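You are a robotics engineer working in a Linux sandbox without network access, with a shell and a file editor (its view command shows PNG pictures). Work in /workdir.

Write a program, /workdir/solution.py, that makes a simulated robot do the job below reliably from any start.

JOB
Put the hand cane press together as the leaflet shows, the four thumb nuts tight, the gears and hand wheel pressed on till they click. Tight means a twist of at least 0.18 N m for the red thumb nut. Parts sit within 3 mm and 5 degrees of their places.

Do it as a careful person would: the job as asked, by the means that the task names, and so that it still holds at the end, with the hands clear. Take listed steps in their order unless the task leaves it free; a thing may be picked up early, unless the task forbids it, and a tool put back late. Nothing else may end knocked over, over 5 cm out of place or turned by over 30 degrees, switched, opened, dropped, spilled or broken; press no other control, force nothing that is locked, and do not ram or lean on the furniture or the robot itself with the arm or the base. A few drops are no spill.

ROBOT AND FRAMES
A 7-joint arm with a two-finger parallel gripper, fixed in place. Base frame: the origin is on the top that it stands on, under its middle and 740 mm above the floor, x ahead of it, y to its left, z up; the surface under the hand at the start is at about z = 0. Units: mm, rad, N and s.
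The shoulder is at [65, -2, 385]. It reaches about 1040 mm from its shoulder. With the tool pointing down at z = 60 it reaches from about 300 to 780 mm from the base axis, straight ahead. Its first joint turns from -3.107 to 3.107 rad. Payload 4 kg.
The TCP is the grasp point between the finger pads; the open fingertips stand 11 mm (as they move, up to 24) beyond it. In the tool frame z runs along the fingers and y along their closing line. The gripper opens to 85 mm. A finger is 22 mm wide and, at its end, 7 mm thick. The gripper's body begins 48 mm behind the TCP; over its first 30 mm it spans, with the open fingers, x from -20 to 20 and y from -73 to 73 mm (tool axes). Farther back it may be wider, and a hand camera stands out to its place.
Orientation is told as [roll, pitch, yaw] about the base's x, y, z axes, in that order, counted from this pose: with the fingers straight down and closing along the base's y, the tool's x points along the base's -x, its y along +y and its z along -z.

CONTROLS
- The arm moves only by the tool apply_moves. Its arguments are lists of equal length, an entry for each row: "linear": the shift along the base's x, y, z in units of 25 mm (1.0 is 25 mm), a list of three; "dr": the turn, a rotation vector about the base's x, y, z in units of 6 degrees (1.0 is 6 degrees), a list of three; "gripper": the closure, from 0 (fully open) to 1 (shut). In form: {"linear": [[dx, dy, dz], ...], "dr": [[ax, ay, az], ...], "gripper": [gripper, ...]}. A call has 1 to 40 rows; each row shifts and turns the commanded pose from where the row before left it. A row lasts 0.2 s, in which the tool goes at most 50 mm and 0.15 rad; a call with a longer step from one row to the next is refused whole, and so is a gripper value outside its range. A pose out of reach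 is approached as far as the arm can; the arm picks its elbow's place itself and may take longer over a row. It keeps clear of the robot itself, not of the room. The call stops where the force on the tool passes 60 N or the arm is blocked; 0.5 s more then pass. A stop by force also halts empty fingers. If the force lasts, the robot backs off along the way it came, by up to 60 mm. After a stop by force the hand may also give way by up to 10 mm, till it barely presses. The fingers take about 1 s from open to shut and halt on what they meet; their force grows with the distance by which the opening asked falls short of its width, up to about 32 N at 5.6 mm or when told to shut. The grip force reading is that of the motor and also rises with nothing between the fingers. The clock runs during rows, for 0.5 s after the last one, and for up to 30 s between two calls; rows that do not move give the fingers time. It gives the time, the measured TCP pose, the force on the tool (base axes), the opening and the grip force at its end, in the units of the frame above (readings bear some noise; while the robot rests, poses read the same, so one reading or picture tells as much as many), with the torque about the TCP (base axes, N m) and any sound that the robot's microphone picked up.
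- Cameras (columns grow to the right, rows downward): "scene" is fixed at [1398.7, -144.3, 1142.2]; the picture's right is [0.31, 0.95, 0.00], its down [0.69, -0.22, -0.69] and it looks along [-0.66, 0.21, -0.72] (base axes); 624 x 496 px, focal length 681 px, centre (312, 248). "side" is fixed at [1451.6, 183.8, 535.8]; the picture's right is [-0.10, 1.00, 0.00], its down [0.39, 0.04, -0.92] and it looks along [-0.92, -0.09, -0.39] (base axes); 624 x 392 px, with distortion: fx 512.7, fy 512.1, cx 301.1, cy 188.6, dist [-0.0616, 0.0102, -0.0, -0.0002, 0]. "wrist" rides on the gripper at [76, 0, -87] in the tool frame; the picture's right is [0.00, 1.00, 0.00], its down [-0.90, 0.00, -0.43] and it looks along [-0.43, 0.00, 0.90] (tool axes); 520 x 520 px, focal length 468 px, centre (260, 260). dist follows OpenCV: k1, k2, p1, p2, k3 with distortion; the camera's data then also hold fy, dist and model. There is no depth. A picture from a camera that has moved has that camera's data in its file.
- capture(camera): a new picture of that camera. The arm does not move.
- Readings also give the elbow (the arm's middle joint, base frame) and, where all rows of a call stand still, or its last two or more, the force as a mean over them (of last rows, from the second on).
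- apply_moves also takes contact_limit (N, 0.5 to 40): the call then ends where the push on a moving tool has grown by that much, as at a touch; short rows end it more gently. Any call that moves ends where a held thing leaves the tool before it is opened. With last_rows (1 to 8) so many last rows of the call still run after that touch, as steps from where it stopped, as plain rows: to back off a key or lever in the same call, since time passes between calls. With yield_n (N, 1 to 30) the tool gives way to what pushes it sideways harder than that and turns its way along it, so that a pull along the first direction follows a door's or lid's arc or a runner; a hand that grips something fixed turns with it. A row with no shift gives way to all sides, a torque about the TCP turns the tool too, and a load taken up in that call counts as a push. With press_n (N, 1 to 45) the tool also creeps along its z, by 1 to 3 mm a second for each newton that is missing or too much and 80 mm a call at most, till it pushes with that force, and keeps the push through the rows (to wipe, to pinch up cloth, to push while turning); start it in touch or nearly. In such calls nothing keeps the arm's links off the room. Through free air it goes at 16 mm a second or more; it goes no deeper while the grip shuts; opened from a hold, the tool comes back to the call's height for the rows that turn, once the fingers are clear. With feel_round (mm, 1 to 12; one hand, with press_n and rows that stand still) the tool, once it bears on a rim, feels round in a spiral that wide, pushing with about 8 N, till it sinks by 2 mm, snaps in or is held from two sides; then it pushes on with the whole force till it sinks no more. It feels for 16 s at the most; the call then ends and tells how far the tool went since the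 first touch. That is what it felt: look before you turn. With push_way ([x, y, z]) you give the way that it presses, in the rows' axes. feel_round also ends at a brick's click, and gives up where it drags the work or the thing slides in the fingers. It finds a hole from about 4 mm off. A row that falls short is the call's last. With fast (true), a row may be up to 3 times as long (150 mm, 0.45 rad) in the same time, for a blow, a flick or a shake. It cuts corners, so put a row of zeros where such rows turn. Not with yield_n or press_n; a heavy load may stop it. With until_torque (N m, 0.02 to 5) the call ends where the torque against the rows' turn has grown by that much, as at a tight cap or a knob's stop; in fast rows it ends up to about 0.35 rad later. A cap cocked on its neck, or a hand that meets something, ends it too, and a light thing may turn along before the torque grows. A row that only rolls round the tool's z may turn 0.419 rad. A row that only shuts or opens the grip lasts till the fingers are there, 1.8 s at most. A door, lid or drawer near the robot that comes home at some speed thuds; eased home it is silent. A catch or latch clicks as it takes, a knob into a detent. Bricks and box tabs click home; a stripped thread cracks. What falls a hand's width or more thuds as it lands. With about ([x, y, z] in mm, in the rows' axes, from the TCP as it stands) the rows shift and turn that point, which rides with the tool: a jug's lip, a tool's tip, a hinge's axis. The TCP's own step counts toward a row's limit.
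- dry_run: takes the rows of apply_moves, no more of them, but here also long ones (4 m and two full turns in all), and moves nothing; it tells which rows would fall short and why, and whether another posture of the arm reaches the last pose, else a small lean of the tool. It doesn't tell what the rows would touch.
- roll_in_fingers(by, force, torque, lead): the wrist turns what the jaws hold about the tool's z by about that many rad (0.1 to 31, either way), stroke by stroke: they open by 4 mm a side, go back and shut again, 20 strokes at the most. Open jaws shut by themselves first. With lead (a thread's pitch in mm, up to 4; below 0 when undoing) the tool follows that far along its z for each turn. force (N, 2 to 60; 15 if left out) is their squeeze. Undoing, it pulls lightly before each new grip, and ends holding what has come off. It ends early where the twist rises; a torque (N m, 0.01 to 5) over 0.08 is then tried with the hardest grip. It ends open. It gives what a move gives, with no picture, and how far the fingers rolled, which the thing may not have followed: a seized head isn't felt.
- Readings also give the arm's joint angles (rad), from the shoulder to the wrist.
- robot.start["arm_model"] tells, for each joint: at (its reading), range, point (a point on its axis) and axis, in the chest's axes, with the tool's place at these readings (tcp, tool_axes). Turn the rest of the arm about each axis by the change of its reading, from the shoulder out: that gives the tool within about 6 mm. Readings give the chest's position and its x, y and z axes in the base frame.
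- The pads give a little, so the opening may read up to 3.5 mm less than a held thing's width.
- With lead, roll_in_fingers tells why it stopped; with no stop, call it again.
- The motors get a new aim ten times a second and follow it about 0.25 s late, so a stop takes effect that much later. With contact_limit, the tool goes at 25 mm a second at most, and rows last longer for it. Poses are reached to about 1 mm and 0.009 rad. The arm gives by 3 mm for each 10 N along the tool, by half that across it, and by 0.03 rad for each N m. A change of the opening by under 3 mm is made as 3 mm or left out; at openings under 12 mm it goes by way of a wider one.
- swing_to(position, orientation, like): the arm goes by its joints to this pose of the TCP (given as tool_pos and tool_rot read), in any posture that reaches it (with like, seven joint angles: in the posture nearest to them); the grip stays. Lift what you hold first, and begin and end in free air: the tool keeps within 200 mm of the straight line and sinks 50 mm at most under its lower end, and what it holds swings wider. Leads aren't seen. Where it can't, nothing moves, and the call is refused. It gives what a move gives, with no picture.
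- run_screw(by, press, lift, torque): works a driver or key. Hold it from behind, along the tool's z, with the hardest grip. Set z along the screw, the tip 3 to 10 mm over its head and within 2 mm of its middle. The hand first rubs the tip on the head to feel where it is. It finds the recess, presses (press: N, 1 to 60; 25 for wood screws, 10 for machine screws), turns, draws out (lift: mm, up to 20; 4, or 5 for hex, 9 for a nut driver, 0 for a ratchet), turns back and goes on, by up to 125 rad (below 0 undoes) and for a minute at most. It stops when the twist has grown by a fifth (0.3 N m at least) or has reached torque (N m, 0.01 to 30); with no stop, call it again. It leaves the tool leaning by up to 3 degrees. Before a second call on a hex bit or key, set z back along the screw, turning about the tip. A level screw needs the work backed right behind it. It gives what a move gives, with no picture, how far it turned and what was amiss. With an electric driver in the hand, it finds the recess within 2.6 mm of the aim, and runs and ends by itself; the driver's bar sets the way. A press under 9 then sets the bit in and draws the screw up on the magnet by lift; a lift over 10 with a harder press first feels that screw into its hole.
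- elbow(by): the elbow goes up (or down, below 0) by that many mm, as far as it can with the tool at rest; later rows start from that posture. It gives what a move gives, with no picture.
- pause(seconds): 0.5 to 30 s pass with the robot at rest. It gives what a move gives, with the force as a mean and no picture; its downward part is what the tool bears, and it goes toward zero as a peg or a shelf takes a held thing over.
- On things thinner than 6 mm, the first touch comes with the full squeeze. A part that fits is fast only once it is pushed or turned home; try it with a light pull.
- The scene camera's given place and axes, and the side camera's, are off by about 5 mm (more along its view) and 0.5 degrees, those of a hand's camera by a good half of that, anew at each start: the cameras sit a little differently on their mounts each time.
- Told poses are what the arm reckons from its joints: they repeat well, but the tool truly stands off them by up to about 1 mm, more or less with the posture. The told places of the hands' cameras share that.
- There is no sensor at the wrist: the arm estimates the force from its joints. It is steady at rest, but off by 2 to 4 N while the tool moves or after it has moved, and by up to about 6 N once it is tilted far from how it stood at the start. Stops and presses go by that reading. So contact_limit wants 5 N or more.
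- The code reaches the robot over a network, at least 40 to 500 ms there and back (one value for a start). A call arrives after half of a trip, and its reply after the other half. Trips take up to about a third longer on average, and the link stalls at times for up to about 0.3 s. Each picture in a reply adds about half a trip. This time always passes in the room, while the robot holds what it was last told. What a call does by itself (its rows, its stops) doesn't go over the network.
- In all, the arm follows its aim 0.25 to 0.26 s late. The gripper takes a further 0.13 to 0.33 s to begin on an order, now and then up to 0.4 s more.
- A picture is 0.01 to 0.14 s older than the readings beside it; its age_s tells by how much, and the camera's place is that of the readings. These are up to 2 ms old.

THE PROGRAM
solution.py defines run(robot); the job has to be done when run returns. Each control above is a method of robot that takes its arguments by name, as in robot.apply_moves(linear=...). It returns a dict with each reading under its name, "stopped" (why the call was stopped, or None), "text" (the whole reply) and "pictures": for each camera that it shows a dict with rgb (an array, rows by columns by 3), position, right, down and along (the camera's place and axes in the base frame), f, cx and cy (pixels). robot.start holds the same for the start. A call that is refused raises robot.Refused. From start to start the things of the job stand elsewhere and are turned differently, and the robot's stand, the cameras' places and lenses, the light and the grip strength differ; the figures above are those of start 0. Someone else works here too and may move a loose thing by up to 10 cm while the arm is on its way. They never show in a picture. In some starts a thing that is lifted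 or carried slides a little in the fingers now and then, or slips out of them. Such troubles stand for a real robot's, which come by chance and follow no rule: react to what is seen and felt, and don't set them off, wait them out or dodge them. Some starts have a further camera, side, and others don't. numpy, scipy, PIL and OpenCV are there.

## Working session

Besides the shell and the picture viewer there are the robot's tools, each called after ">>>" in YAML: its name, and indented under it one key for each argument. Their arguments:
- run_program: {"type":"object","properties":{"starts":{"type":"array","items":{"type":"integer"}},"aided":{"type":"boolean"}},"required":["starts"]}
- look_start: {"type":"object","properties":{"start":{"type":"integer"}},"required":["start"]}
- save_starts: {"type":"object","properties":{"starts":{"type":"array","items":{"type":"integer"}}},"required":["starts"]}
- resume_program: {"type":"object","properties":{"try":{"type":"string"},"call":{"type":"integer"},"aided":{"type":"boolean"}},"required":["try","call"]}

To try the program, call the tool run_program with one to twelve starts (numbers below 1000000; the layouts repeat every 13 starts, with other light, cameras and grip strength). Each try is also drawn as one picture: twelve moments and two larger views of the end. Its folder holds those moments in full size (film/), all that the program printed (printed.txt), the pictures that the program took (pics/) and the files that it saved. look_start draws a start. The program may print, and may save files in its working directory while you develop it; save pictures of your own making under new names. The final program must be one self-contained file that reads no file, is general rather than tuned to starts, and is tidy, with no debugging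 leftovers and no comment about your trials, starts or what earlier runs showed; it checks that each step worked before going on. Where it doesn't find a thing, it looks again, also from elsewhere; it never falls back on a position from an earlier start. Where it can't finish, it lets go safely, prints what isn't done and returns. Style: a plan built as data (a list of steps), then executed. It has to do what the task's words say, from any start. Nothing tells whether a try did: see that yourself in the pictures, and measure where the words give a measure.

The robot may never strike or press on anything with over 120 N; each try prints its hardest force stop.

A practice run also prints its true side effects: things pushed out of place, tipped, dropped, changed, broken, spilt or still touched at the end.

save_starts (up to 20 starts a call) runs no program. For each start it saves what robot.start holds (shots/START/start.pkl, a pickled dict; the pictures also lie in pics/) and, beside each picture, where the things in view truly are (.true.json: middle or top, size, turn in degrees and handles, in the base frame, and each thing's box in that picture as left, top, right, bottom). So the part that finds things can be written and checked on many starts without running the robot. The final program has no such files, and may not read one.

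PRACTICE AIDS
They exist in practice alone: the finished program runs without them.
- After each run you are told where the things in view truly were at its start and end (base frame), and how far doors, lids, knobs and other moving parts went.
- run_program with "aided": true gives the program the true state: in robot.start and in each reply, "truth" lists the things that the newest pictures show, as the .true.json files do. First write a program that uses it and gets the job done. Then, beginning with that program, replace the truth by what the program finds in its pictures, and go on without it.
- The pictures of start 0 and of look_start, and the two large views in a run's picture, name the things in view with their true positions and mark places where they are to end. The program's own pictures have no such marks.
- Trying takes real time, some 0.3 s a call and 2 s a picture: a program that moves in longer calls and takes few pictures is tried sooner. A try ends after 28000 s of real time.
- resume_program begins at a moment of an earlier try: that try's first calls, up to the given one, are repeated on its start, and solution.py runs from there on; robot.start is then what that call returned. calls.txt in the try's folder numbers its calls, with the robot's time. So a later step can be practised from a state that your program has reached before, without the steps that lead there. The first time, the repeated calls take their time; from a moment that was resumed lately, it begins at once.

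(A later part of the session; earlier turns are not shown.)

```bash
cd /workdir; cat src/e_world.py src/f_eyes.py | head -c 29000
```

```text
from d_arm import *  # part

# ---------------------------------------------------------------------- grips


class Grip(NamedTuple):
    """A way to hold a part: the tool's pose in the part's axes, and the part's width there."""
    T: np.ndarray
    width: float
    cost: float
    mounts: bool


def grips(point, across, width, toward, depth, angles=(0,), cost=0.0, mounts=True):
    """Grips that close along a line through a point, with the fingertips so far beyond that point."""
    found = []
    for angle, side in itertools.product(angles, SIDES):
        along = carry(spin(across, angle * RAD), toward)
        T = pose(point, np.c_[np.cross(side * across, along), side * across, along]) @ shift(z=depth - fingertip(width))
        found.append(Grip(T, width, cost + abs(angle) / 25, mounts))
    return found


def block_grips(kind, bite):
    """Grips on a block: from above across its thickness to mount it, and from all round to turn it over."""
    shape = kind.shape
    size = np.ptp(shape.corners, axis=0)
    found = grips(shape.middle + Z * (size[2] - bite) / 2, X, size[0], -Z, bite / 2, (0, -10, 10, -20, 20, -30, 30))
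    for k in np.flatnonzero(size < 60):
        across, toward = np.eye(3)[k], np.eye(3)[k - 1]
        for angle, depth in itertools.product(range(0, 360, 15), (0, 5)):
            along = carry(spin(across, angle * RAD), toward)
            reach = min(size / np.maximum(2 * abs(along), 1e-6))
            found += grips(shape.middle - along * max(0, reach - 16), across, size[k], along, depth,
                           cost=1.5 - depth / 10, mounts=False)
    return found


def yoke_grips():
    """Besides the usual grips, some toward either end and one along the whole length."""
    found = block_grips(YOKE, 8.5) + grips((0, 0, 6.5), Y, 79.6, -Z, 4, cost=4, mounts=False)
    for place in (-30, -16, 16, 30):
        found += grips((0, place, 6.5), X, 21.6, -Z, 4, (0, -15, 15), cost=abs(place) / 12)
    return found


def nut_grips():
    """Grips along the nut's axis to mount it; to fetch it, grips from all round, askew or by a finger's corner."""
    found = []
    for across in (carry(turn, Y) for turn in round_about(Z, 24)[:12]):
        found += grips(10 * Z, across, NUT_WIDTH, -Z, 5.5) + grips(12 * Z, across, NUT_WIDTH, -Z, 3, cost=1.5)
        for skew, angle, aside in itertools.product((0, -20, 20), range(-165, 181, 15), (0, -6, 6)):
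            askew = spin(np.cross(across, Z), skew * RAD)
            line, toward = carry(askew, across), carry(askew @ spin(across, angle * RAD), -Z)
            found += grips(10.5 * Z + aside * np.cross(line, toward), line, NUT_WIDTH + abs(skew) / 12, toward, 3.5 - abs(aside) / 6,
                           cost=1 + abs(aside) / 3 + abs(skew) / 6, mounts=False)
    return found


def gear_grips():
    """Grips across the teeth. To clear the press, the tool leans outward or stands out from the gear's face."""
    leans = ((0, 10.5), (5, 8), (10, 5), (15, 2), (25, 2), (35, 2), (45, 2), (55, 2))
    return [grip for turn, side, (lean, aside) in itertools.product(round_about(X, 2 * TEETH), SIDES, leans) for grip in
            grips(side * aside * X, carry(turn, Y), 45.5, carry(turn @ spin(Y, side * lean * RAD), -Z), 5,
                  cost=aside / 10, mounts=side > 0)]


def roller_grips(balance):
    return [grip for turn in round_about(X, 24) for grip in
            grips(balance * X, carry(turn, Y), 43.6, carry(turn, -Z), 11, (0, -10, 10, -20, 20, -30, 30))]


def pan_grips():
    """Grips on either handle, clear of the wall."""
    return [grip for s, lean in itertools.product(SIDES, (-12, 0, 12, 24, 36)) for grip in
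            grips((0, s * (53.6 + 11 * math.cos(lean * RAD) + 8 * abs(math.sin(lean * RAD))), 18), X, 21.6, -Z, 7, [-s * lean])]


def sieve_grips():
    """Grips on either tab, clear of the plate."""
    return [grip for s, lean in itertools.product(SIDES, (0, 12, 24, 36)) for grip in
            grips((0, s * 47, 15), X, 21.6, -Z, 5.5 * math.cos(lean * RAD) - 5 * math.sin(lean * RAD), [-s * lean])]


def in_view(grips):
    """The grips, with a cost on those that have the part on the side away from the camera."""
    return [grip._replace(cost=grip.cost + 3 * (inverse(grip.T)[0, 3] < 0)) for grip in grips]


GRIPS = {
    PAN: in_view(pan_grips()), SIEVE: in_view(sieve_grips()),
    BRONZE: block_grips(BRONZE, 10), WHITE: block_grips(WHITE, 18), BLACK: block_grips(BLACK, 11),
    YOKE: yoke_grips(), NUT: nut_grips(),
    GROOVED: roller_grips(1.5), FLUTED: roller_grips(3.5),
    BRASS_GEAR: gear_grips(), BLACK_GEAR: gear_grips(),
    WHEEL: [grip for angle in range(-45, 46, 9) for turn in (0, -15, 15, -30, 30) for grip in
            grips((19.5 + max(0, -angle) / 5, 0, 49.7), carry(spin(X, turn * RAD), Y), 14.8,
                  carry(spin(X, turn * RAD) @ spin(Y, angle * RAD), -Z), 8, cost=abs(angle) / 40 + abs(turn) / 20)],
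}


# ---------------------------------------------------------------------- table


def apart(one, other, cap):
    """The distance between two bodies, or cap if that is less."""
    if norm(one.middle - other.middle) > one.kind.shape.radius + other.kind.shape.radius + cap:
        return cap
    between = inverse(one.T) @ other.T
    cap = one.kind.shape.distance(carry(between, other.kind.shape.points), cap)
    return other.kind.shape.distance(carry(inverse(between), one.kind.shape.points), cap)


class Table:
    """What is known to stand on the table. Until it has been surveyed, all below the level counts as taken."""

    def __init__(self):
        self.level = 280.0
        self.frame = None
        self.boards, self.loose = [], []
        self.fixtures = [Body(STAND, np.eye(4))]
        self.seated, self.berths = {}, {}

    def press(self):
        """The frame and the parts seated in it."""
        return [self.frame, *(Body(body.kind, self.frame.T @ body.T) for body in self.seated.values())] if self.frame else []

    def seat(self, step):
        """Where a step's part is to sit; the sieve follows the pan most of the way, and the gears' teeth mesh."""
        seat = step.seat
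        for body in self.seated.values():
            if step.kind is SIEVE and body.kind is PAN:
                seat = shift(*body.T[:2, 3] / 1.5) @ seat
            elif step.kind is BLACK_GEAR and body.kind is BRASS_GEAR:
                seat = seat @ spin(X, math.pi / TEETH - math.atan2(-body.T[1, 2], body.T[2, 2]))
        return self.frame.T @ seat

    def on_frame(self, part):
        """Whether a loose part is in or on the press rather than on the table."""
        x, y, z = carry(inverse(self.frame.T), part.middle)
        return abs(x) < 135 and abs(y) < 85 and z > BASE_TOP + 3

    @contextlib.contextmanager
    def with_loose(self, part):
        """Counts a part among the loose ones for a while."""
        self.loose.append(part)
        try:
            yield
        finally:
            self.loose.remove(part)

    def bodies(self, but=None):
        return [body for body in self.press() + self.fixtures + self.loose if body is not but]

    def room(self, movers, but=None, cap=30.0, floor=1):
        """The least distance from the moving bodies to anything else, or cap if that is less.

        Distances to the table and the boards, whose heights are well known, count `floor` times.
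        """
        for mover in movers:
            cap = min(cap, floor * (carry(mover.T, mover.kind.shape.corners)[:, 2].min() - self.level))
            for body in self.boards + self.bodies(but):
                if cap > 0:
                    times = floor if body.kind is BOARD else 1
                    cap = times * apart(mover, body, cap / times)
        return cap

    def room_at(self, points, cap, but=None):
        return min([cap] + [body.kind.shape.distance(carry(inverse(body.T), points), cap) for body in self.bodies(but)])

    def free_spots(self, part):
        """Level places on or between the boards where a part can be set down, each with the room left round it."""
        radius = part.kind.shape.radius
        corners = np.vstack([carry(body.T, body.kind.shape.corners) for body in [self.frame, *self.boards]])[:, :2]
        outline = cv2.convexHull(np.float32(corners))
        for x, y in itertools.product(*map(np.arange, corners.min(0), corners.max(0), (25, 25))):
            column = np.array([(x, y, z) for z in (10, 50, 100)])
            beyond = beyond_boards(column, self.boards)[0]
            if cv2.pointPolygonTest(outline, (x, y), True) > radius + 15 and not -radius - 10 < beyond < radius + 30:
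                room = self.room_at(column, radius + 70, part) - radius
                if room > 12:
                    yield np.array([x, y, BOARD_TOP * (beyond < 0)]), room


# --------------------------------------------------------------------- pilot


class Pilot:
    """Takes the hand, and what it holds, from place to place without touching anything."""

    def __init__(self, arm, table):
        self.arm, self.table = arm, table
        self.held = None

    @staticmethod
    def movers(T, gap, held):
        hand = [Body(fingers(round(gap)), T), Body(PALM, T)]
        return hand + [Body(held.kind, T @ held.T)] if held else hand

    def room(self, T, gap, held=None, but=None, cap=30.0, floor=1):
        """How far the hand, a held part and the forearm are from everything else at a tool pose."""
        posture = self.arm.posture(T)
        forearm = np.linspace(posture.wrist, posture.elbow, 6)
        return self.table.room(self.movers(T, gap, held), but, self.table.room_at(forearm, cap + 55, but) - 55, floor)

    def raised(self, T, height):
        """The pose, lifted till the lowest point of the hand and its load is at a height."""
        lowest = min(carry(body.T, body.kind.shape.corners)[:, 2].min() for body in self.movers(T, self.arm.gap, self.held))
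        return self.arm.within_reach(shift(z=max(0, height - lowest)) @ T)

    def swing_path(self, start, goal):
        """The tool's poses as the joints go evenly from one pose to another."""
        first, last = (self.arm.posture(T).joints for T in (start, goal))
        first[6] = self.arm.joints[6] + wrap(first[6] - self.arm.joints[6])
        return [start, *(self.arm.tool_at(joints) for joints in np.linspace(first, last, 13)[1:-1]), goal]

    def margin(self, path, least):
        """By how much a path falls short of keeping well clear of things; the count ends once it is under least."""
        ends = [(T[:3, 3], self.room(T, self.arm.gap, self.held)) for T in (path[0], path[-1])]
        margin = 0.0
        for T in in_steps(path, 25, ease=False):
            wanted = min(25, *(room - 2 + 0.1 * norm(T[:3, 3] - place) for place, room in ends))
            room = self.room(T, self.arm.gap, self.held, cap=max(wanted, 2))
            margin = min(margin, round(room - wanted, 3)) if room > min(1, wanted) else -math.inf
            if margin <= least:
                break
        return margin

    def travel(self, goal):
        """Goes to a pose: straight if it is near, else by the lowest swing that keeps clear, or the roomiest."""
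        start = self.arm.aim
        if norm(goal[:2, 3] - start[:2, 3]) < 80 and norm(turn_between(start, goal)) < 0.4 and self.margin([start, goal], -1) == 0:
            return self.go(goal)
        best, most = None, -math.inf
        for height in (150, 190, 230, 305, 360):
            path = self.swing_path(self.raised(start, height), self.raised(goal, height))
            margin = self.margin([start, *path, goal], most)
            if margin > most:
                best, most = path, margin
            if most == 0:
                break
        if best is None:
            raise Trouble("no free path")
        self.go(best[0], rest=False)
        self.swing_along(best)
        self.go(goal)

    def swing_along(self, path):
        """Swings along a path, in as many pieces as keep each swing near to its straight line."""
        places = np.array([T[:3, 3] for T in path])
        astray = norm(places - np.linspace(places[0], places[-1], len(path)), axis=1).max()
        if astray < 130 and places[:, 2].min() > places[[0, -1], 2].min() - 35:
            with contextlib.suppress(self.arm.robot.Refused):
                return self.arrive(self.arm.swing(path[-1]), path[-1])
        if len(path) == 2:
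            return self.go(path[-1])
        self.swing_along(path[:len(path) // 2 + 1])
        self.swing_along(path[len(path) // 2:])

    def go(self, goal, pace=35.0, rest=True):
        """Goes straight to a pose through free air."""
        if rest or not np.allclose(goal, self.arm.aim):
            self.arrive(self.arm.follow(in_steps([self.arm.aim, goal], pace) + [goal] * rest), goal)

    def ease(self, goal):
        """Goes straight to a pose, slowly enough to stop at a touch."""
        self.arrive(self.arm.line(goal, 5, contact_limit=10) and "the hand or its load met something", goal)

    def arrive(self, stopped, goal):
        """Checks that the tool and its load have got to a pose."""
        self.check_hold()
        miss = offset(self.arm.now, goal)
        if stopped or norm(miss[:3]) > 8 or norm(miss[3:]) > 0.06:
            self.arm.aim = self.arm.now
            raise Trouble(stopped or "the arm fell short")

    def check_hold(self):
        if self.held and self.arm.gap < 4:
            raise Slipped("the part left the fingers")
from e_world import *  # part

# ---------------------------------------------------------------------- eyes

LEVEL_CAMERA = pose(turn=np.c_[Y, Z, X])
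SPINS = {BRASS_GEAR: 3, BLACK_GEAR: 3, WHEEL: 24}
SEARCH_ORDER = ((WHEEL,), (PAN, SIEVE), (FLUTED, GROOVED), (YOKE,), (BRASS_GEAR, BRONZE), (BLACK_GEAR, BLACK), (NUT,), (WHITE,))


def open_share(points, eye, others):
    """The share of the points that no body hides from an eye."""
    hidden = np.zeros(len(points), bool)
    for body in others:
        if body.may_block(points, eye):
            local = inverse(body.T)
            hidden |= body.kind.shape.blocks(carry(local, points), carry(local, eye))
    return 1 - hidden.mean()


def level(T):
    """The pose, stood upright on the table."""
    return shift(*T[:2, 3]) @ spin(Z, math.atan2(T[1, 0], T[0, 0]))


class Eyes:
    """Finds things with the cameras and enters them on the table."""

    def __init__(self, pilot):
        self.pilot, self.arm, self.table = pilot, pilot.arm, pilot.table
        self.lens = inverse(self.arm.now) @ View(self.arm.robot.start["pictures"]["wrist"]).told
        self.mount, self.white = np.eye(4), None

    def snap(self):
        picture = self.arm.robot.capture(camera="wrist")["pictures"]["wrist"]
        return View(picture, self.mount, Body(fingers(round(self.arm.gap)), self.arm.now), self.white)

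    def viewpoints(self, target, distances, earlier, toward):
        """Tool poses from which the wrist camera faces a point, with their costs, the cheapest first."""
        backward = np.cross(unit((target - self.arm.shoulder) * (1, 1, 0)), Z)
        sights = [unit(target - view.eye) for view in earlier]
        found = []
        for turn, lean, pitch in itertools.product(round_about(Z, 18), (0, 12, 25, 38), (64.4, 48, 78)):
            facing = pose(target) @ spin(backward, lean * RAD) @ turn @ spin(Y, pitch * RAD) @ LEVEL_CAMERA
            alike = sum(max(0, 50 - math.acos(min(1, sight @ facing[:3, 2])) / RAD) / 8 for sight in sights)
            astray = 0 if toward is None else 8 * norm(facing[:3, 2] - toward)
            for rank, distance in enumerate(distances):
                T = facing @ shift(z=-distance) @ inverse(self.lens)
                cost = (self.arm.strain(T) + lean / 15 + abs(pitch - 64.4) / 22 + 0.7 * rank + alike + astray
                        + 0.2 * norm(turn_between(self.arm.aim, T)))
                if cost < math.inf and facing[2, 2] < -0.5:
                    found.append((cost, T))
        return rising(found)

    def look(self, target, distances, count=1, points=None, blockers=(), toward=None):
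        """Pictures of a place from different sides, in which the blockers hide few of the points."""
        views = []
        for _ in range(count):
            best, least = None, math.inf
            for cost, T in self.viewpoints(target, distances, views, toward):
                if cost >= least:
                    break
                if blockers:
                    cost += 6 * (1 - open_share(points, (T @ self.lens)[:3, 3], blockers))
                if cost < least and self.pilot.room(T, self.arm.gap, self.pilot.held, cap=25) >= 25:
                    best, least = T, cost
            if best is not None:
                self.pilot.travel(best)
                views.append(self.snap())
        return views

    def frame_hints(self):
        """Places where the frame may stand: as the scene camera has it, then as the wrist camera sweeps the table."""
        scene = View(self.arm.robot.capture(camera="scene")["pictures"]["scene"])
        for frame in search({FRAME: 2}, [scene], (450, 0), 750, least=0.45):
            yield frame.middle
        for bearing in (0, -35, 35, -70, 70):
            yield carry(spin(Z, bearing * RAD), (580, 0, 90))

    def find_frame(self):
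        """Finds the frame, and by it the camera's place on the hand and the table's colour."""
        for hint in self.frame_hints():
            views = self.look(hint, (470, 400))
            found = views and search({FRAME: 1}, views, hint, 300, least=0.6)
            if found:
                break
        else:
            raise Trouble("the frame is not to be seen")
        views += self.look(found[0].middle, (330, 380), 4)
        T = level(found[0].T)
        for leeway, reaches in ((10, (16, 11, 8, 5, 3)), (2, (5, 3, 2, 2))):
            T = fit(FRAME.shape, T, views, spread_of(T, [leeway, leeway, 0.1], [0.001, 0.001, leeway / 100]), reaches,
                    mount_spread=[3, 3, 5, 0.005, 0.005, 0.005])[0]
        self.mount = inverse(views[0].told) @ views[0].camera
        ring = carry(T, np.c_[circle(150, count=200), np.zeros(200)])
        self.white = np.median(np.vstack([view.rgb[view.cells(view.pixels(ring[view.shows(ring)]))] for view in views]), 0)
        self.table.frame = Body(FRAME, max((level(T) @ turn for turn in half_turns(Z)), key=lambda T: self.label_red(T, views)))

    @staticmethod
    def label_red(T, views):
        """How red the pictures are where a frame at this pose has its label."""
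        label = carry(T, [(x, -76, BASE_TOP + 1) for x in range(-40, 41, 4)])
        return sum((view.tint("red")[view.cells(view.pixels(label))] * view.shows(label, [Body(FRAME, T)])).sum() for view in views)

    def find_furniture(self):
        """Finds the boards and the leaflet around the frame."""
        frame = self.table.frame
        views = []
        for turn in round_about(Z, 6):
            way = carry(turn, -unit(frame.T[:3, 3]))
            views += self.look(frame.T[:3, 3] + 290 * way + 60 * Z, (640, 560, 480), toward=unit(way - 1.5 * Z))
        self.table.boards = search({BOARD: 2}, views, frame.middle, 520, [frame], least=0.45)

        def facing_frame(kind, place, _):
            away = unit((place - frame.middle) * (1, 1, 0))
            return [rest for rest in kind.rests if rest[:3, 1] @ away > 0.6]

        self.table.fixtures += search({LEAFLET: 1}, views, frame.middle, 560, [frame], least=0.35, turns=facing_frame)
        self.table.level = 0.0
        return views

    def review_frame(self):
        """Finds the frame anew, at or near where it stood, and gives the pictures taken for that."""
        table = self.table
        views = self.look(table.frame.middle, (440, 400, 360), 3)
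        frame = self.refit(table.frame, views, table.press()[1:], [3, 3, 0.5], 0.002)
        if frame.rating < 0.75:
            for found in search({FRAME: 1}, views, frame.middle, 160, least=0.5):
                T = min((level(found.T) @ turn for turn in half_turns(Z)), key=lambda T: norm(turn_between(T, table.frame.T)))
                seated = [Body(body.kind, T @ body.T) for body in table.seated.values()]
                frame = max(frame, self.refit(Body(FRAME, T), views, seated, [3, 3, 0.5], 0.002), key=lambda body: body.rating)
        note("frame", round(frame.rating, 2), offset(table.frame.T, frame.T).round(2))
        if frame.rating < 0.6:
            raise Trouble("the frame is not to be seen")
        table.frame.T = level(frame.T)
        return views

    def take_stock(self, wanted, views=()):
        """Finds the loose parts on and around the boards; wanted tells how many there are of each kind."""
        table = self.table
        views = [*views, *(view for board in table.boards for view in self.look(board.middle, (470, 420), 3))]
        table.boards = search({BOARD: 2}, views, table.frame.middle, 520, [table.frame], least=0.45)
        earlier, table.loose = table.loose, list(filter(table.on_frame, table.loose))
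        wanted = wanted - Counter(part.kind for part in table.loose)
        for group in SEARCH_ORDER:
            counts = {kind: wanted[kind] for kind in group if wanted[kind]}
            table.loose += search(counts, views, table.frame.middle, 560, table.bodies(), table.boards)
        for part in table.loose:
            part.T = part.kind.same_way(part.T, self.likely_pose(part, earlier))
            if part.kind in RACKS and part.kind not in table.berths and abs(part.T[2, 0]) < 0.3 and not table.on_frame(part):
                table.berths[part.kind] = part.T
                table.fixtures.append(Body(RACKS[part.kind], level(part.T)))

    def likely_pose(self, part, earlier):
        """A pose that tells which way round a part with like ends lies.

        A gear is as it was last known or, in the kit, turned as the wheel and the rollers are. Other
        parts are upright, or have toppled away from a board.
        """
        known = [body for body in earlier if body.kind is part.kind and norm(body.middle - part.middle) < 30]
        if known:
            return known[0].T
        if part.kind in RACKS:
            return next((body.T for body in earlier + self.table.loose if body.kind in (WHEEL, GROOVED, FLUTED)), part.T)
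        return tip_onto(Z, unit(Z + sum(downhill(part.middle, 60, self.table.boards)) / 2))

    def study(self, part, distances, span):
        """Looks at where a loose part was last seen; if it is within the span, its pose is renewed."""
        table, kind = self.table, part.kind
        others = table.bodies(part)
        views = self.look(part.middle, distances, 2, carry(part.T, kind.shape.filling[:25]), others)
        found = max([self.refit(part, views, others, [2, 2, 1], 0.03), *search({kind: 1}, views, part.middle, span, others, table.boards)],
                    key=lambda body: body.rating)
        if found.rating < 0.66:
            return False
        part.T = kind.same_way(found.T, part.T)
        self.review_neighbours(part, views)
        return True

    def review_neighbours(self, part, views):
        """Looks whether a loose part that is not seen in its place has come to lie next to this one."""
        table = self.table
        near = [body for body in table.loose if body is not part and norm(body.middle - part.middle) < 200]
        unseen = [body for body in near if self.refit(body, views, table.bodies(body), [1.5, 1.5, 1], 0.02).rating < 0.6]
        if not unseen:
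            return
        others = [body for body in table.bodies() if body not in unseen]
        for found in search(Counter(body.kind for body in unseen), views, part.middle, 90, others, table.boards, least=0.8, patience=1):
            body = min((body for body in unseen if body.kind is found.kind), key=lambda body: norm(body.middle - found.middle))
            body.T = body.kind.same_way(found.T, body.T)
            unseen.remove(body)

    def locate(self, part):
        """Finds a loose part exactly, at or near where it was last seen."""
        close = (260, 320) if part.kind.shape.radius > 50 else (200, 260, 320)
        if not (self.study(part, close, 30) or (self.study(part, (420, 360), 150) and self.study(part, close, 30))):
            self.table.loose.remove(part)
            raise Trouble("the part is not to be seen")

    def refit(self, body, views, others, leeway, tilt, enough=None):
        """A body that is known to a few mm, fitted anew; leeway is in mm along the base's axes."""
        shape = body.kind.shape
        spread = spread_of(body.T, leeway, [tilt, tilt, max(tilt, max(leeway) / 100)], shape.middle)
        T, poses = fit(shape, body.T, views, spread, reaches_for(2 * max(leeway), body.middle, views), others)
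        return Body(body.kind, T, rate(body.kind, poses, views, others, enough))

    def register(self, views, others):
        """Renews the frame's pose from close pictures, and sets their cameras right by it."""
        frame = self.table.frame
        spread = spread_of(frame.T, [2, 2, 0.5], [0.002, 0.002, 0.015])
        T, poses = fit(FRAME.shape, frame.T, views, spread, reaches_for(4, frame.middle, views), others)
        note("register", round(rate(FRAME, poses, views, others, 0.2), 2), offset(frame.T, T).round(3))
        if rate(FRAME, poses, views, others, 0.2) < 0.6:
            raise Trouble("the frame is not where it was")
        frame.T = level(T)
        for view, seen in zip(views, poses):
            view.camera, view.slack = frame.T @ inverse(seen) @ view.camera, 0.3

    def part_at_seat(self, step, seat):
        """The step's part as close pictures show it at a seat (frame's axes) or on its way in; None if they do not."""
        table = self.table
        part = Body(step.kind, table.frame.T @ seat)
        with table.with_loose(part):
            views = self.look(part.middle, (240, 300, 360), 2, carry(part.T, step.kind.shape.lifted[::7]), table.press())
        self.register(views, table.press()[1:] + [part])
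        out, others = table.frame.T[:3, :3] @ step.out, table.press()
        for distance in (0, *np.geomspace(4, step.lead + 8, 8)):
            guesses = [Body(step.kind, pose(distance * out) @ table.frame.T @ seat @ turn) for turn in round_about(X, SPINS.get(step.kind, 1))]
            part = max(part, *(self.refit(guess, views, others, [2, 2, 2], 0.03) for guess in guesses), key=lambda body: body.rating)
            if part.rating > 0.88:
                break
        show("check", views, [part], part, others)
        return part if part.rating > 0.7 else None

    def held_part(self, view, others):
        """The held part as a picture shows it: where it was last known or, if that is much likelier, slid in the fingers."""
        tool, held = self.arm.now, self.pilot.held
        kind, pivot = held.kind, carry(inverse(held.T), (0, 0, fingertip(self.arm.gap) - 6))

        def near(down, aside, tip):
            guess = tool @ shift(aside, 0, down) @ held.T @ turned_at(pivot, spin(held.T[1, :3], tip))
            spread = spread_of(guess, [1, 1, 1], [0.015, 0.06, 0.015], pivot, tool[:3, :3])
            T, poses = fit(kind.shape, guess, [view], spread, (14, 9, 6, 4, 3, 2), others)
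            return Body(kind, T, rate(kind, poses, [view], others))

        usual = near(0, 0, 0)
        if usual.rating > 0.85:
            return usual
        slid = max(itertools.starmap(near, itertools.product((-4, 0, 4, 8), (-4, 0, 4), (-0.3, -0.15, 0, 0.15, 0.3))),
                   key=lambda body: body.rating)
        return slid if slid.rating > max(0.7, usual.rating + 0.08) else usual
```

```bash
cd /workdir; cat src/e_world.py src/f_eyes.py | tail -c +29001; cat src/g_plan.py
```

```text
from f_eyes import *  # part

# ---------------------------------------------------------------------- plan


class Step(NamedTuple):
    """One part to mount, and how. Its seat and the way out of it are in the frame's axes. The part meets its guides
    `lead` mm from the seat, is clear of the press from `clear` mm on, and slides home by itself from `drop` mm."""
    name: str
    kind: Kind
    method: str
    seat: np.ndarray
    out: np.ndarray
    lead: float
    clear: float
    drop: float = 0.0


def from_above(name, kind, method, place, guides_top, drop=0.0, overhang=14.0):
    height = place[2]
    return Step(name, kind, method, pose(place), Z, guides_top - height, STUD_TOP + overhang - height, drop)


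def on_shaft(name, kind, place, axle, shaft_end, depth):
    return Step(name, kind, "press_on", shift(place, 0, axle), X, shaft_end + depth - place, shaft_end + depth - place + 25)


def pair(name, kind, height, guides_top, drop=0.0):
    return [from_above(f"{name} on the {side} side", kind, "lay", (s * POST_X, 0, height), guides_top, drop)
            for s, side in zip(SIDES, ("drive", "far"))]


LOWER_AXLE, UPPER_AXLE = SLOT_FLOOR + 19.6, SLOT_FLOOR + 65.6

PLAN = [
    from_above("juice pan", PAN, "lay", (0, 0, BASE_TOP), BASE_TOP + 6.5),
    from_above("pulp sieve", SIEVE, "lay", (0, 0, BASE_TOP + 17.2), BASE_TOP + 23.2),
    *pair("bronze bearing", BRONZE, SLOT_FLOOR, POST_TOP, drop=30),
    from_above("grooved roller", GROOVED, "lay", (0, 0, LOWER_AXLE), LOWER_AXLE + 22, overhang=25),
    *pair("white spacer bearing", WHITE, SLOT_FLOOR + 20, POST_TOP),
    from_above("fluted roller", FLUTED, "lay", (0, 0, UPPER_AXLE), UPPER_AXLE + 22, overhang=25),
    *pair("black pressure bearing", BLACK, SLOT_FLOOR + 66, POST_TOP),
    *pair("yoke", YOKE, POST_TOP, STUD_TOP),
    *[from_above(f"thumb nut {k + 1}", NUT, "screw", (s * POST_X, t * STUD_Y, POST_TOP + 10.8), STUD_TOP + 1, overhang=24)
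      for k, (s, t) in enumerate(((1, 1), (-1, -1), (1, -1), (-1, 1)))],
    on_shaft("brass gear", BRASS_GEAR, 86.7, LOWER_AXLE, 92.4, 6),
    on_shaft("black gear", BLACK_GEAR, 86.7, UPPER_AXLE, 113.8, 6),
    on_shaft("hand wheel", WHEEL, 104, UPPER_AXLE, 113.8, 10.3),
]


# ------------------------------------------------------------ choosing grips

HOVER = 40.0
HUB_FACES = {BRASS_GEAR: 6.0, BLACK_GEAR: 6.0, WHEEL: 9.7}
LENS_PLACE = (76, 0, -87)


class Choice(NamedTuple):
    """How a part is moved: the grip, the opening to come with, and the part's pose where it is to go."""
    cost: float
    grip: Grip = None
    gap: float = None
    target: np.ndarray = None


def back(T, distance):
    return T @ shift(z=-distance)


def in_sight(kind, T, tool, table):
    """The share of a part at a pose that the press leaves open to the wrist camera."""
    return open_share(carry(T, kind.shape.filling[:20]), carry(tool, LENS_PLACE), table.press())


def pinch(room):
    """The cost of having only so much room."""
    return math.inf if room < 0.3 else max(0, 6 - room) ** 2 / 12


def cheapest(options, extra_cost, least=math.inf):
    """Of (cost, item) pairs in rising order, the one that is cheapest with its extra cost, which is slow to reckon."""
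    best = None
    for cost, item in options:
        if cost >= least:
            break
        cost += extra_cost(item)
        if cost < least:
            best, least = item, cost
    return least, best


def remembered(function):
    """The function, with its results kept for poses and numbers that come again."""
    known = {}

    def recall(*given):
        key = (np.round(np.hstack([np.ravel(value) for value in given]), 2) + 0.0).tobytes()
        if key not in known:
            known[key] = function(*given)
        return known[key]
    return recall


class Planner:
    """Chooses how to move a loose part to its seat for a step: in one grip, or by way of a free spot."""

    def __init__(self, pilot, part, step):
        self.pilot, self.arm, self.table = pilot, pilot.arm, pilot.table
        self.part, self.kind, self.step = part, part.kind, step
        self.twins = self.kind.twins[::3 if len(self.kind.twins) > 60 else 1]
        self.mount_strain, self.mount_room = remembered(self.mount_strain), remembered(self.mount_room)
        self.pick_room, self.onward = remembered(self.pick_room), remembered(self.onward)

    def pick_strain(self, T):
        if T[2, 2] > -0.45:
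            return math.inf
        return max(self.arm.strain(P) for P in (T, back(T, HOVER), shift(z=25) @ T)) + 2 * (1 + T[2, 2])

    def pick_room(self, T, width):
        """The cost of the lack of room for the hand on the table, and the opening with which it is least."""
        costs = []
        for spare in (9, 6, 3.5):
            gap, room = min(width + 2 * spare, OPEN_GAP), 6.0
            for distance, opening in ((0, width), (0, gap), (12, gap), (25, gap), (HOVER, gap)):
                if room > 0:
                    room = self.pilot.room(back(T, distance), opening, but=self.part, cap=room, floor=3)
            costs.append((pinch(room) + (9 - spare) / 6, gap))
            if room >= 5:
                break
        return min(costs)

    def way_in(self, T):
        """From a tool pose at the seat, the poses from the deepest that is needed to the one clear of the press."""
        out = self.table.frame.T[:3, :3] @ self.step.out
        return [pose(out * distance) @ T for distance in np.linspace(self.step.drop, self.step.clear, 5)]

    def mount_strain(self, T):
        if T[2, 2] > -0.4:
            return math.inf
        short_turn = max(0, -2 * self.arm.posture(T).joints[6]) if self.step.method == "screw" else 0
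        return max(self.arm.strain(P) for P in self.way_in(T)[::4]) + 2 * (1 + T[2, 2]) + short_turn

    def mount_room(self, T, width):
        room = 6.0
        for P, gap in itertools.product(self.way_in(T), (width, width + 10)):
            if room > 0:
                room = self.pilot.room(P, gap, but=self.part, cap=room)
        return pinch(room)

    def mount_view(self, T, target):
        """The cost of the press hiding the part from the camera as it meets its guides."""
        away = pose(self.table.frame.T[:3, :3] @ self.step.out * (self.step.lead + 5))
        return 1.5 * (1 - in_sight(self.kind, away @ target, away @ T, self.table)) ** 2

    def direct(self, lying=None):
        """The best way to take the part straight to its seat from where it lies."""
        lying = self.part.T if lying is None else lying
        targets = self.table.seat(self.step) @ self.twins
        options = []
        for grip in GRIPS[self.kind]:
            cost = grip.cost + self.pick_strain(lying @ grip.T) if grip.mounts else math.inf
            if cost < math.inf:
                options += [(cost + self.mount_strain(target @ grip.T), (grip, target)) for target in targets]

        def lack_of_room(option):
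            grip, target = option
            cost = self.mount_room(target @ grip.T, grip.width)
            if cost < math.inf:
                cost += self.pick_room(lying @ grip.T, grip.width)[0] + self.mount_view(target @ grip.T, target)
            return cost

        cost, best = cheapest(rising(options), lack_of_room)
        return Choice(cost, best[0], self.pick_room(lying @ best[0].T, best[0].width)[1], best[1]) if best else Choice(cost)

    def hold(self, lying=None, among=None):
        """The best grip on the part as it lies."""
        lying = self.part.T if lying is None else lying
        options = [(grip.cost + self.pick_strain(lying @ grip.T), grip) for grip in filter(among, GRIPS[self.kind])]
        cost, grip = cheapest(rising(options), lambda grip: self.pick_room(lying @ grip.T, grip.width)[0])
        return Choice(cost, grip, self.pick_room(lying @ grip.T, grip.width)[1]) if grip else Choice(cost)

    def push(self, gap):
        """The best tool pose from which the fingertips, on either side of the shaft, push the part home."""
        seat = self.table.seat(self.step)
        face = pose(self.part.T[:3, 3], seat[:3, :3]) @ shift(HUB_FACES[self.kind], 0, 0)
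        options = []
        for turn, tilt, side in itertools.product(range(-40, 41, 10), (10, 15, 20, 28, 36, 45), SIDES):
            T = (face @ spin(X, turn * RAD) @ shift(z=-3) @ spin(Y, tilt * RAD) @ shift(11, 0, fingertip(gap))
                 @ pose(turn=TOOL_DOWN) @ spin(Z, (1 - side) * math.pi / 2))
            options.append((self.mount_strain(T) + abs(turn) / 40 - tilt / 45, T))

        def lack_of_room(T):
            out = seat[:3, 0]
            own = min(apart(body, self.part, 6) for body in self.pilot.movers(pose(4 * out) @ T, gap, None))
            return pinch(min(own + 2, *(self.pilot.room(pose(way * out) @ T, gap, but=self.part, cap=6) for way in (-4, 10, 25))))

        return cheapest(rising(options), lack_of_room)[1]

    def lean(self, lying):
        """By what angle the part leans from the way it stands in the press."""
        return math.acos(np.clip((lying @ self.kind.twins)[:, 2, 2].max(), -1, 1))

    def onward(self, lying):
        """What it costs to get the part to its seat from a pose at a free spot."""
        if self.lean(lying) < 0.2:
            return min(self.direct(lying).cost, 12)
        return min(self.hold(lying, among=lambda grip: grip.T[2, 2] < -0.7 and grip.cost < 2).cost, 8)

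    def rests(self):
        """Poses in which the part can be left at the best few free spots, each with its least cost."""
        kind = self.kind

        def drawback(spot, room):
            upright = min(self.pick_strain(pose(spot + 25 * Z, (turn @ pose(turn=TOOL_DOWN))[:3, :3])) for turn in half_turns(Z))
            return min(upright, 6) + max(0, 70 - room) / 25 + norm(spot - self.part.middle) / 1000

        spots = []
        for cost, spot in rising((drawback(spot, room), spot) for spot, room in self.table.free_spots(self.part)):
            if len(spots) < 3 and all(norm(spot - other) > 50 for _, other in spots):
                spots.append((cost, spot))
        for (cost, spot), rest, flip in itertools.product(spots, kind.rests, kind.flips):
            T = pose(spot) @ rest @ pose(-kind.shape.middle) @ flip
            T = shift(z=rise(kind.shape, T, self.table.boards)[0]) @ T
            if self.lean(T) > 0.2:
                yield cost - spots[0][0] + 12 + 4 * self.lean(T), T
            elif kind.stands:
                yield cost - spots[0][0] + 3 * (kind in RACKS), T

    def relay(self, hold=None, most=math.inf):
        """The best way, at a cost under most, to take the part to a free spot from which it is easily mounted.

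        It may also go into its rack or, with the hold that the hand has on it now, back to where it came from.
        """
        grips, rests = [hold] if hold else GRIPS[self.kind], list(self.rests())
        if hold and norm((self.part.middle - self.table.frame.middle)[:2]) > 125:
            rests.append((-1.0, self.part.T))
        if self.kind in self.table.berths:
            rests += [(2.0, self.table.berths[self.kind] @ flip) for flip in self.kind.flips]
        taking = np.array([0.0 if hold else grip.cost + self.pick_strain(self.part.T @ grip.T) for grip in grips])
        grips, taking = list(itertools.compress(grips, taking < math.inf)), taking[taking < math.inf]
        if not (grips and rests):
            return Choice(math.inf)
        targets = np.array([T for _, T in rests])[:, None] @ self.twins
        upward = targets[:, :, 2, :3] @ np.array([grip.T[:3, 2] for grip in grips]).T
        costs = np.array([cost for cost, _ in rests])[:, None, None] + taking + np.where(upward < -0.45, 2 * (1 + upward), math.inf)
        order = np.argsort(costs, None)
        take_room = functools.cache(lambda g: (0.0, None) if hold else self.pick_room(self.part.T @ grips[g].T, grips[g].width))
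        options = ((cost, (r, t, g)) for cost, r, t, g in zip(costs.flat[order], *np.unravel_index(order, costs.shape))
                   if cost == math.inf or take_room(g)[0] < math.inf)

        def other_costs(option):
            r, t, g = option
            T = targets[r, t] @ grips[g].T
            cost = take_room(g)[0] + self.pick_strain(T) - 2 * (1 + T[2, 2])
            if cost < math.inf:
                cost += self.pick_room(T, grips[g].width)[0]
            return cost + self.onward(rests[r][1]) if cost < math.inf and not hold else cost

        cost, best = cheapest(itertools.islice(options, 1500), other_costs, most)
        return Choice(cost, grips[best[2]], take_room(best[2])[1], targets[best[:2]]) if best else Choice(math.inf)
```

```bash
cd /workdir; cat src/h_job.py
```

```text
from g_plan import *  # part

# ----------------------------------------------------------------------- job

ATTEMPTS = 6
AWKWARD = 5.0
TIGHT = 0.35


class Job:
    """Carries out the steps."""

    def __init__(self, robot):
        self.arm, self.table = Arm(robot), Table()
        self.pilot = Pilot(self.arm, self.table)
        self.eyes = Eyes(self.pilot)
        self.troubles = (Trouble, robot.Refused)
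        self.taken = None    # the part that was last picked up, as it lay
        self.parted = None   # that part, as it was when it left the fingers unplanned or at its seat
        self.fast = False    # whether it has clicked, has been found tight, or needs neither

    def survey(self):
        for attempt in range(3):
            try:
                self.eyes.find_frame()
                self.eyes.find_furniture()
                return self.eyes.take_stock(self.wanted())
            except self.troubles as trouble:
                print(f"survey: {trouble}")
        raise Trouble("gave up on the survey")

    def wanted(self):
        return Counter(step.kind for step in PLAN if step.name not in self.table.seated)

    def carry_out(self, step):
        """Mounts a step's part; after any trouble it looks at the table anew and tries again."""
        for attempt in range(ATTEMPTS):
            try:
                if attempt:
                    self.recover(step)
                if step.name not in self.table.seated:
                    target = self.fetch(step).target
                    getattr(self, step.method)(step, target)
                    if not self.settle(step, target):
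                        raise Trouble("the part is not in its seat")
                return
            except self.troubles as trouble:
                print(f"{step.name}: {trouble}")
                note("TROUBLE", trouble, self.arm.now[:3, 3].round())
        raise Trouble(f"gave up on the {step.name}")

    def recover(self, step):
        """Frees the hand and finds the frame and the loose parts again."""
        self.free_hand(step)
        views = self.eyes.review_frame()
        if self.parted:
            seat = self.table.seat(step)
            if norm((self.parted.middle - seat[:3, 3])[:2]) < 100 and self.settle(step, seat):
                return
        if self.parted:
            views += self.eyes.look(self.parted.middle * (1, 1, 0), (420, 360), 2)
        self.eyes.take_stock(self.wanted(), views)
        self.parted = None

    def free_hand(self, step):
        """Draws the hand back from the press, and sets down what it holds."""
        arm, pilot = self.arm, self.pilot
        arm.aim = arm.now
        if pilot.held and arm.gap < 4:
            self.parted, pilot.held = Body(pilot.held.kind, arm.now @ pilot.held.T), None
        if pilot.held:
            self.draw_out(step)
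            relay = Planner(pilot, self.taken, step_for(self.taken)).relay(Grip(inverse(pilot.held.T), arm.gap, 0.0, False))
            if not relay.grip:
                raise Trouble("there is nowhere to set the part down")
            self.set_down(self.taken, relay.target)
        pilot.go(pilot.raised(arm.aim, STUD_TOP + 30))
        arm.set_gap(OPEN_GAP)

    def draw_out(self, step):
        """Takes the held part back out of its guides, if it is at its seat."""
        held, seat = self.arm.now @ self.pilot.held.T, self.table.seat(step)
        out = self.table.frame.T[:3, :3] @ step.out
        depth = (held - seat)[:3, 3] @ out
        if depth < step.clear and norm((held - seat)[:3, 3] - depth * out) < 30:
            self.pilot.go(self.arm.within_reach(pose(out * (step.clear - depth)) @ self.arm.aim), 12)

    def finish(self):
        """Leaves the hand empty and clear of the work, and tells what is not done."""
        left = [step for step in PLAN if step.name not in self.table.seated]
        try:
            self.free_hand((left or PLAN)[0])
            self.pilot.go(self.pilot.raised(self.arm.aim, 320))
        except self.troubles as trouble:
            print(f"clearing the hand: {trouble}")
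        print("not done: " + ", ".join(step.name for step in left) if left else "The press is put together.")

    # Taking a part and setting it down

    def fetch(self, step):
        """Takes a part in a grip with which it can be mounted, by way of free spots if need be."""
        parts = [part for part in self.table.loose if part.kind is step.kind]
        if not parts:
            raise Trouble("the part is not to be seen")
        part = min(parts, key=lambda part: (not self.table.on_frame(part), Planner(self.pilot, part, step).direct().cost))
        for _ in range(5):
            self.arm.set_gap(OPEN_GAP)
            self.eyes.locate(part)
            planner = Planner(self.pilot, part, step)
            direct = planner.direct()
            relay = planner.relay(most=direct.cost - 2) if direct.cost > AWKWARD else Choice(math.inf)
            note("choice", round(direct.cost, 2), round(relay.cost, 2))
            if relay.grip:
                self.pick(part, relay, step)
                self.set_down(part, relay.target)
            elif direct.grip:
                self.pick(part, direct, step)
                return direct
            else:
                self.make_room(part)
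        raise Trouble("the part cannot be gripped for mounting")

    def make_room(self, part):
        """Moves the nearest loose part that can be moved out of the way."""
        for other in sorted(self.table.loose, key=lambda other: apart(part, other, 100)):
            if other is not part and apart(part, other, 100) < 70:
                self.eyes.locate(other)
                relay = Planner(self.pilot, other, step_for(other)).relay()
                if relay.grip:
                    self.pick(other, relay, step_for(other))
                    return self.set_down(other, relay.target)
        raise Trouble("the part cannot be gripped")

    def grasp(self, part, choice):
        """Comes up to a part, looks at it once more, and shuts the fingers on it."""
        arm, pilot = self.arm, self.pilot
        note("pick", round(choice.gap), round(choice.grip.cost, 1), (part.T @ choice.grip.T)[:3, 2].round(2))
        arm.set_gap(choice.gap)
        pilot.travel(back(part.T @ choice.grip.T, HOVER))
        seen = self.eyes.refit(part, [self.eyes.snap()], self.table.bodies(part), [1, 1, 0.5], 0.015)
        note("hover", round(seen.rating, 2), offset(part.T, seen.T).round(2))
        if seen.rating < 0.55:
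            raise Trouble("the part is no longer where it was")
        part.T = seen.T
        T = part.T @ choice.grip.T
        pilot.go(back(T, 20), rest=False)
        if arm.line(T, 5, contact_limit=9) and offset(arm.now, T)[2] > 2.5:
            pilot.go(back(T, HOVER))
            raise Trouble("the fingers met something")
        arm.set_gap(0)
        note("gripped", arm.gap, choice.grip.width, offset(T, arm.now).round(2))
        if abs(arm.gap - choice.grip.width + 1) > 3.5:
            arm.set_gap(choice.gap)
            pilot.go(back(T, HOVER))
            raise Trouble("the grip is not on the part")

    def pick(self, part, choice, step):
        arm, pilot = self.arm, self.pilot
        self.grasp(part, choice)
        self.table.loose.remove(part)
        self.taken, self.parted, self.fast = part, None, step.method == "lay"
        pilot.held = Body(part.kind, inverse(arm.now) @ part.T)
        pilot.held.T[1, 3] = inverse(choice.grip.T)[1, 3]
        self.draw_out(step)
        pilot.go(arm.within_reach(shift(z=45) @ arm.aim), 15)

    def let_go(self):
        """Opens the fingers a little, and gives the part as it then stands."""
        part = Body(self.pilot.held.kind, self.arm.now @ self.pilot.held.T)
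        self.pilot.held = None
        self.arm.set_gap(self.arm.gap + 11)
        return part

    def set_down(self, part, target):
        """Sets the held part down on the table."""
        arm, pilot = self.arm, self.pilot
        pilot.travel(arm.within_reach(shift(z=28) @ target @ inverse(pilot.held.T)))
        view = self.eyes.snap()
        seen = self.eyes.held_part(view, self.table.bodies())
        note("carried", round(seen.rating, 2), offset(self.arm.now @ pilot.held.T, seen.T).round(2))
        show("carried", [view], [seen])
        held = inverse(arm.now) @ seen.T if seen.rating > 0.6 else pilot.held.T
        home = target @ inverse(held)
        pilot.go(shift(z=18) @ home, rest=False)
        stopped = arm.line(shift(z=-0.5) @ home, 4, contact_limit=6)
        note("down", stopped, offset(home, arm.now).round(1))
        pilot.check_hold()
        part.T = arm.now @ held
        self.table.loose.append(part)
        self.let_go()
        pilot.go(back(arm.aim, HOVER), 15)

    # Mounting a part

    def sight(self, step, target):
        """The tool pose that has the held part in its seat, from a picture of it and, as far as it shows, the frame."""
        table, pilot = self.table, self.pilot
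        view = self.eyes.snap()
        held = self.eyes.held_part(view, table.press())
        others = table.press()[1:] + [held]
        frame = self.eyes.refit(table.frame, [view], others, [1.2, 1.2, 0.5], 0.002, 0.1)
        note("sight", round(held.rating, 2), offset(self.arm.now @ pilot.held.T, held.T).round(2), round(frame.rating, 2), offset(table.frame.T, frame.T).round(3))
        show("sight", [view], [held, frame], others=[held] + table.press()[1:])
        if held.rating < 0.5:
            held = Body(held.kind, self.arm.now @ pilot.held.T)
            if view.shows(carry(held.T, held.kind.shape.filling), table.press()).mean() > 0.25:
                raise Trouble("the part has shifted in the fingers")
        if frame.rating < 0.4 and view.shows(carry(frame.T, FRAME.shape.filling), others).mean() > 0.5:
            raise Trouble("the frame is not where it was")
        pilot.held = Body(held.kind, inverse(self.arm.now) @ held.T)
        seat = frame.T @ inverse(table.frame.T) @ target if frame.rating > 0.75 else target
        return seat @ inverse(pilot.held.T)

    def bring(self, step, target):
        """Brings the held part to where it enters its guides; gives the tool pose that has it in its seat."""
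        out = self.table.frame.T[:3, :3] @ step.out
        before = [shift(z=height) @ pose(out * step.clear) @ target for height in (0, 40, 80)]
        before = next((T for T in before if in_sight(step.kind, T, T @ inverse(self.pilot.held.T), self.table) > 0.6), before[-1])
        self.pilot.travel(self.arm.within_reach(before @ inverse(self.pilot.held.T)))
        home = self.sight(step, target)
        self.pilot.go(pose(out * step.clear) @ home, 15, rest=False)
        self.pilot.ease(pose(out * (step.lead + 5)) @ home)
        return self.sight(step, target), out

    def enter(self, step, home, out):
        """Moves the held part into its guides, feeling for them if it has to."""
        arm, held = self.arm, self.pilot.held
        overhang = home[:3, :3] @ (fingertip(arm.gap) * Z - held.middle)
        entry = pose(0.02 * (overhang - out * (overhang @ out))) @ home
        self.pilot.go(pose(out * (step.lead + 2.5)) @ entry)
        note("entry", offset(pose(out * (step.lead + 2.5)) @ entry, arm.now).round(2))
        stopped = arm.line(pose(out * max(step.lead - 8, 2)) @ entry, 3, contact_limit=7)
        short = (arm.now[:3, 3] - home[:3, 3]) @ out
        note("entered", stopped, round(short, 1), "lead", round(step.lead))
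        self.pilot.check_hold()
        if stopped and short > step.lead - 2.5:
            arm.follow([arm.aim] * 3, press_n=8, feel_round=3, push_way=(-out).tolist())
            short = (arm.now[:3, 3] - home[:3, 3]) @ out
            note("felt", round(short, 1), offset(home, arm.now).round(2))
            if short > step.lead - 2.5:
                raise Trouble("the part does not go in")
            return pose(-short * out) @ arm.now
        return home

    def lay(self, step, target):
        """Lowers the held part into its seat and lets go."""
        arm = self.arm
        home, out = self.bring(step, target)
        home = self.enter(step, home, out)
        depth = next(depth for depth in np.arange(-2, step.clear, 2.0)
                     if self.pilot.room(pose(out * depth) @ home, arm.gap + 10, cap=3) > 1.5 or depth >= step.drop)
        stopped = arm.line(pose(out * depth) @ home, 5, contact_limit=7)
        note("laid", depth, stopped, offset(home, arm.now).round(2), arm.force)
        self.pilot.check_hold()
        if (arm.now[:3, 3] - home[:3, 3]) @ out > max(depth, 0) + 5:
            raise Trouble("the part sticks on its way in")
        self.parted = self.let_go()
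        self.pilot.go(pose(out * step.clear) @ home)

    def screw(self, step, target):
        """Sets the held nut on its stud, starts the thread, and turns the nut down till it is tight."""
        arm, pilot = self.arm, self.pilot
        home, out = self.bring(step, target)
        seat = home @ pilot.held.T
        self.enter(step, home, out)
        note("on stud", offset(home, arm.now).round(2), arm.force, arm.joints[6])
        turns = np.arange(0.14, min(3.0, arm.joints[6] + 2.8), 0.14)
        arm.follow([turned_at(seat[:3, 3], spin(-out, turn)) @ arm.aim for turn in turns], press_n=5)
        note("started", len(turns), (inverse(seat) @ arm.now)[:3, 3].round(2), arm.force, arm.joints[6])
        pilot.check_hold()
        self.parted = self.let_go()
        self.run_down(seat, np.clip((self.parted.T - seat)[:3, 3] @ out, 0, step.lead))

    def run_down(self, seat, height):
        """Rolls a nut that stands so high above its seat down its thread, till the twist tells that it is tight."""
        arm, out = self.arm, seat[:3, 2]
        for _ in range(6):
            upright = tip_onto(arm.now[:3, 2], -out) @ arm.now
            grasp = pose(seat[:3, 3] + out * (height + 5 + fingertip(NUT_WIDTH)), upright[:3, :3])
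            self.pilot.go(grasp)
            stopped = arm.roll(31, TIGHT, THREAD_PITCH)
            height = max(0.0, height - arm.reply["fingers rolled"] / (2 * math.pi) * THREAD_PITCH)
            note("rolled", round(height, 1), (inverse(seat) @ arm.now)[:3, 3].round(2), arm.force, arm.reply["ft_torque"])
            if stopped and "torque asked" in stopped:
                self.fast = True
                break
        self.pilot.go(pose(out * HOVER) @ arm.aim)

    def press_on(self, step, target):
        """Slides the held part onto its shaft and pushes till it clicks; a light pull then centres the roller again."""
        home, out = self.bring(step, target)
        home = self.enter(step, home, out)
        self.shove(home, out, (12, 21))
        self.pilot.check_hold()
        self.arm.line(pose(out * 3 * self.fast) @ self.arm.now, 2)
        note("pulled", round((self.arm.now - home)[:3, 3] @ out, 1), self.arm.force @ out)
        self.parted = self.let_go()
        self.pilot.go(pose(out * step.clear) @ home)

    def shove(self, T, out, forces):
        """Pushes past a tool pose, with one force after another, till something clicks."""
        self.arm.clicked = False
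        for force in forces:
            if not self.arm.clicked:
                self.arm.line(pose(-out * (5 + 0.7 * force)) @ T, 3, contact_limit=force)
                note("shoved", force, round((self.arm.now - T)[:3, 3] @ out, 1), self.arm.clicked)
        self.fast = self.arm.clicked

    # Checking a part, and making it fast

    def settle(self, step, target):
        """Looks at a step's seat, and makes fast a part that is loose on its stud or shaft. Tells whether it is seated."""
        table = self.table
        seat = inverse(table.frame.T) @ target
        for tries_left in (3, 2, 1, 0):
            self.arm.set_gap(OPEN_GAP)
            part = self.eyes.part_at_seat(step, seat)
            clicked = self.fast and step.method == "press_on"
            if not (part or clicked):
                return False
            seen = inverse(table.frame.T) @ part.T if part else seat
            miss = carry(seen, step.kind.shape.middle) - carry(seat, step.kind.shape.middle)
            depth, aside = miss @ step.out, norm(np.cross(miss, step.out))
            note("check", part and round(part.rating, 2), miss.round(1), round(step.kind.turn_apart(seat, seen) / RAD, 1), self.fast)
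            if clicked and depth < -1.3 and tries_left > 1:
                self.pull_back(step, part, -depth)
            elif clicked or (self.fast and norm(miss) < 2.8 and step.kind.turn_apart(seat, seen) < 4.5 * RAD):
                table.seated[step.name], self.parted = Body(step.kind, seen), None
                return True
            elif step.method == "lay" or aside > 3 or depth > step.lead - 1 or not tries_left:
                break
            elif step.method == "screw":
                self.tighten(step, part, table.frame.T @ seat, depth)
            elif not self.push_home(step, part):
                part.T = part.T @ step.kind.flips[-1]
                break
        self.parted = None
        table.loose.append(part)
        return False

    def tighten(self, step, nut, seat, height):
        """Comes down over a nut that is on its stud, and runs it down."""
        grasps = [seat @ turn @ shift(z=height + 5 + fingertip(NUT_WIDTH)) @ pose(turn=TOOL_DOWN) for turn in round_about(Z, 12)]
        self.arm.set_gap(NUT_WIDTH + 14)
        self.pilot.travel(back(min(grasps, key=lambda T: abs(self.arm.posture(T).joints[6] - 1)), HOVER))
        self.run_down(seat, max(height, 0))

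    def push_home(self, step, part):
        """Pushes a part along its shaft with the fingertips; tells whether it clicked."""
        out = self.table.frame.T[:3, 0]
        T = Planner(self.pilot, part, step).push(22)
        if T is not None:
            self.arm.set_gap(22)
            with self.table.with_loose(part):
                self.pilot.travel(pose(out * 25) @ T)
            self.shove(pose(-out * max(0, (part.T - self.table.seat(step))[:3, 3] @ out)) @ T, out, (12, 21, 30))
            self.pilot.go(pose(out * 25) @ T, 8)
        return self.fast

    def pull_back(self, step, part, distance):
        """Takes hold of a part that has clicked onto its shaft, and draws the roller back to the middle of its play."""
        choice = Planner(self.pilot, part, step).hold()
        if choice.grip:
            with self.table.with_loose(part):
                self.grasp(part, choice)
            self.arm.line(pose(self.table.frame.T[:3, 0] * (distance + 1)) @ self.arm.aim, 2)
            note("pulled back", self.arm.force)
            self.arm.set_gap(choice.gap)
            self.pilot.go(back(self.arm.aim, HOVER), 15)


def step_for(part):
    return next(step for step in PLAN if step.kind is part.kind)


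def run(robot):
    job = Job(robot)
    try:
        job.survey()
        for step in PLAN:
            job.carry_out(step)
    except Trouble as trouble:
        print(trouble)
    job.finish()
```

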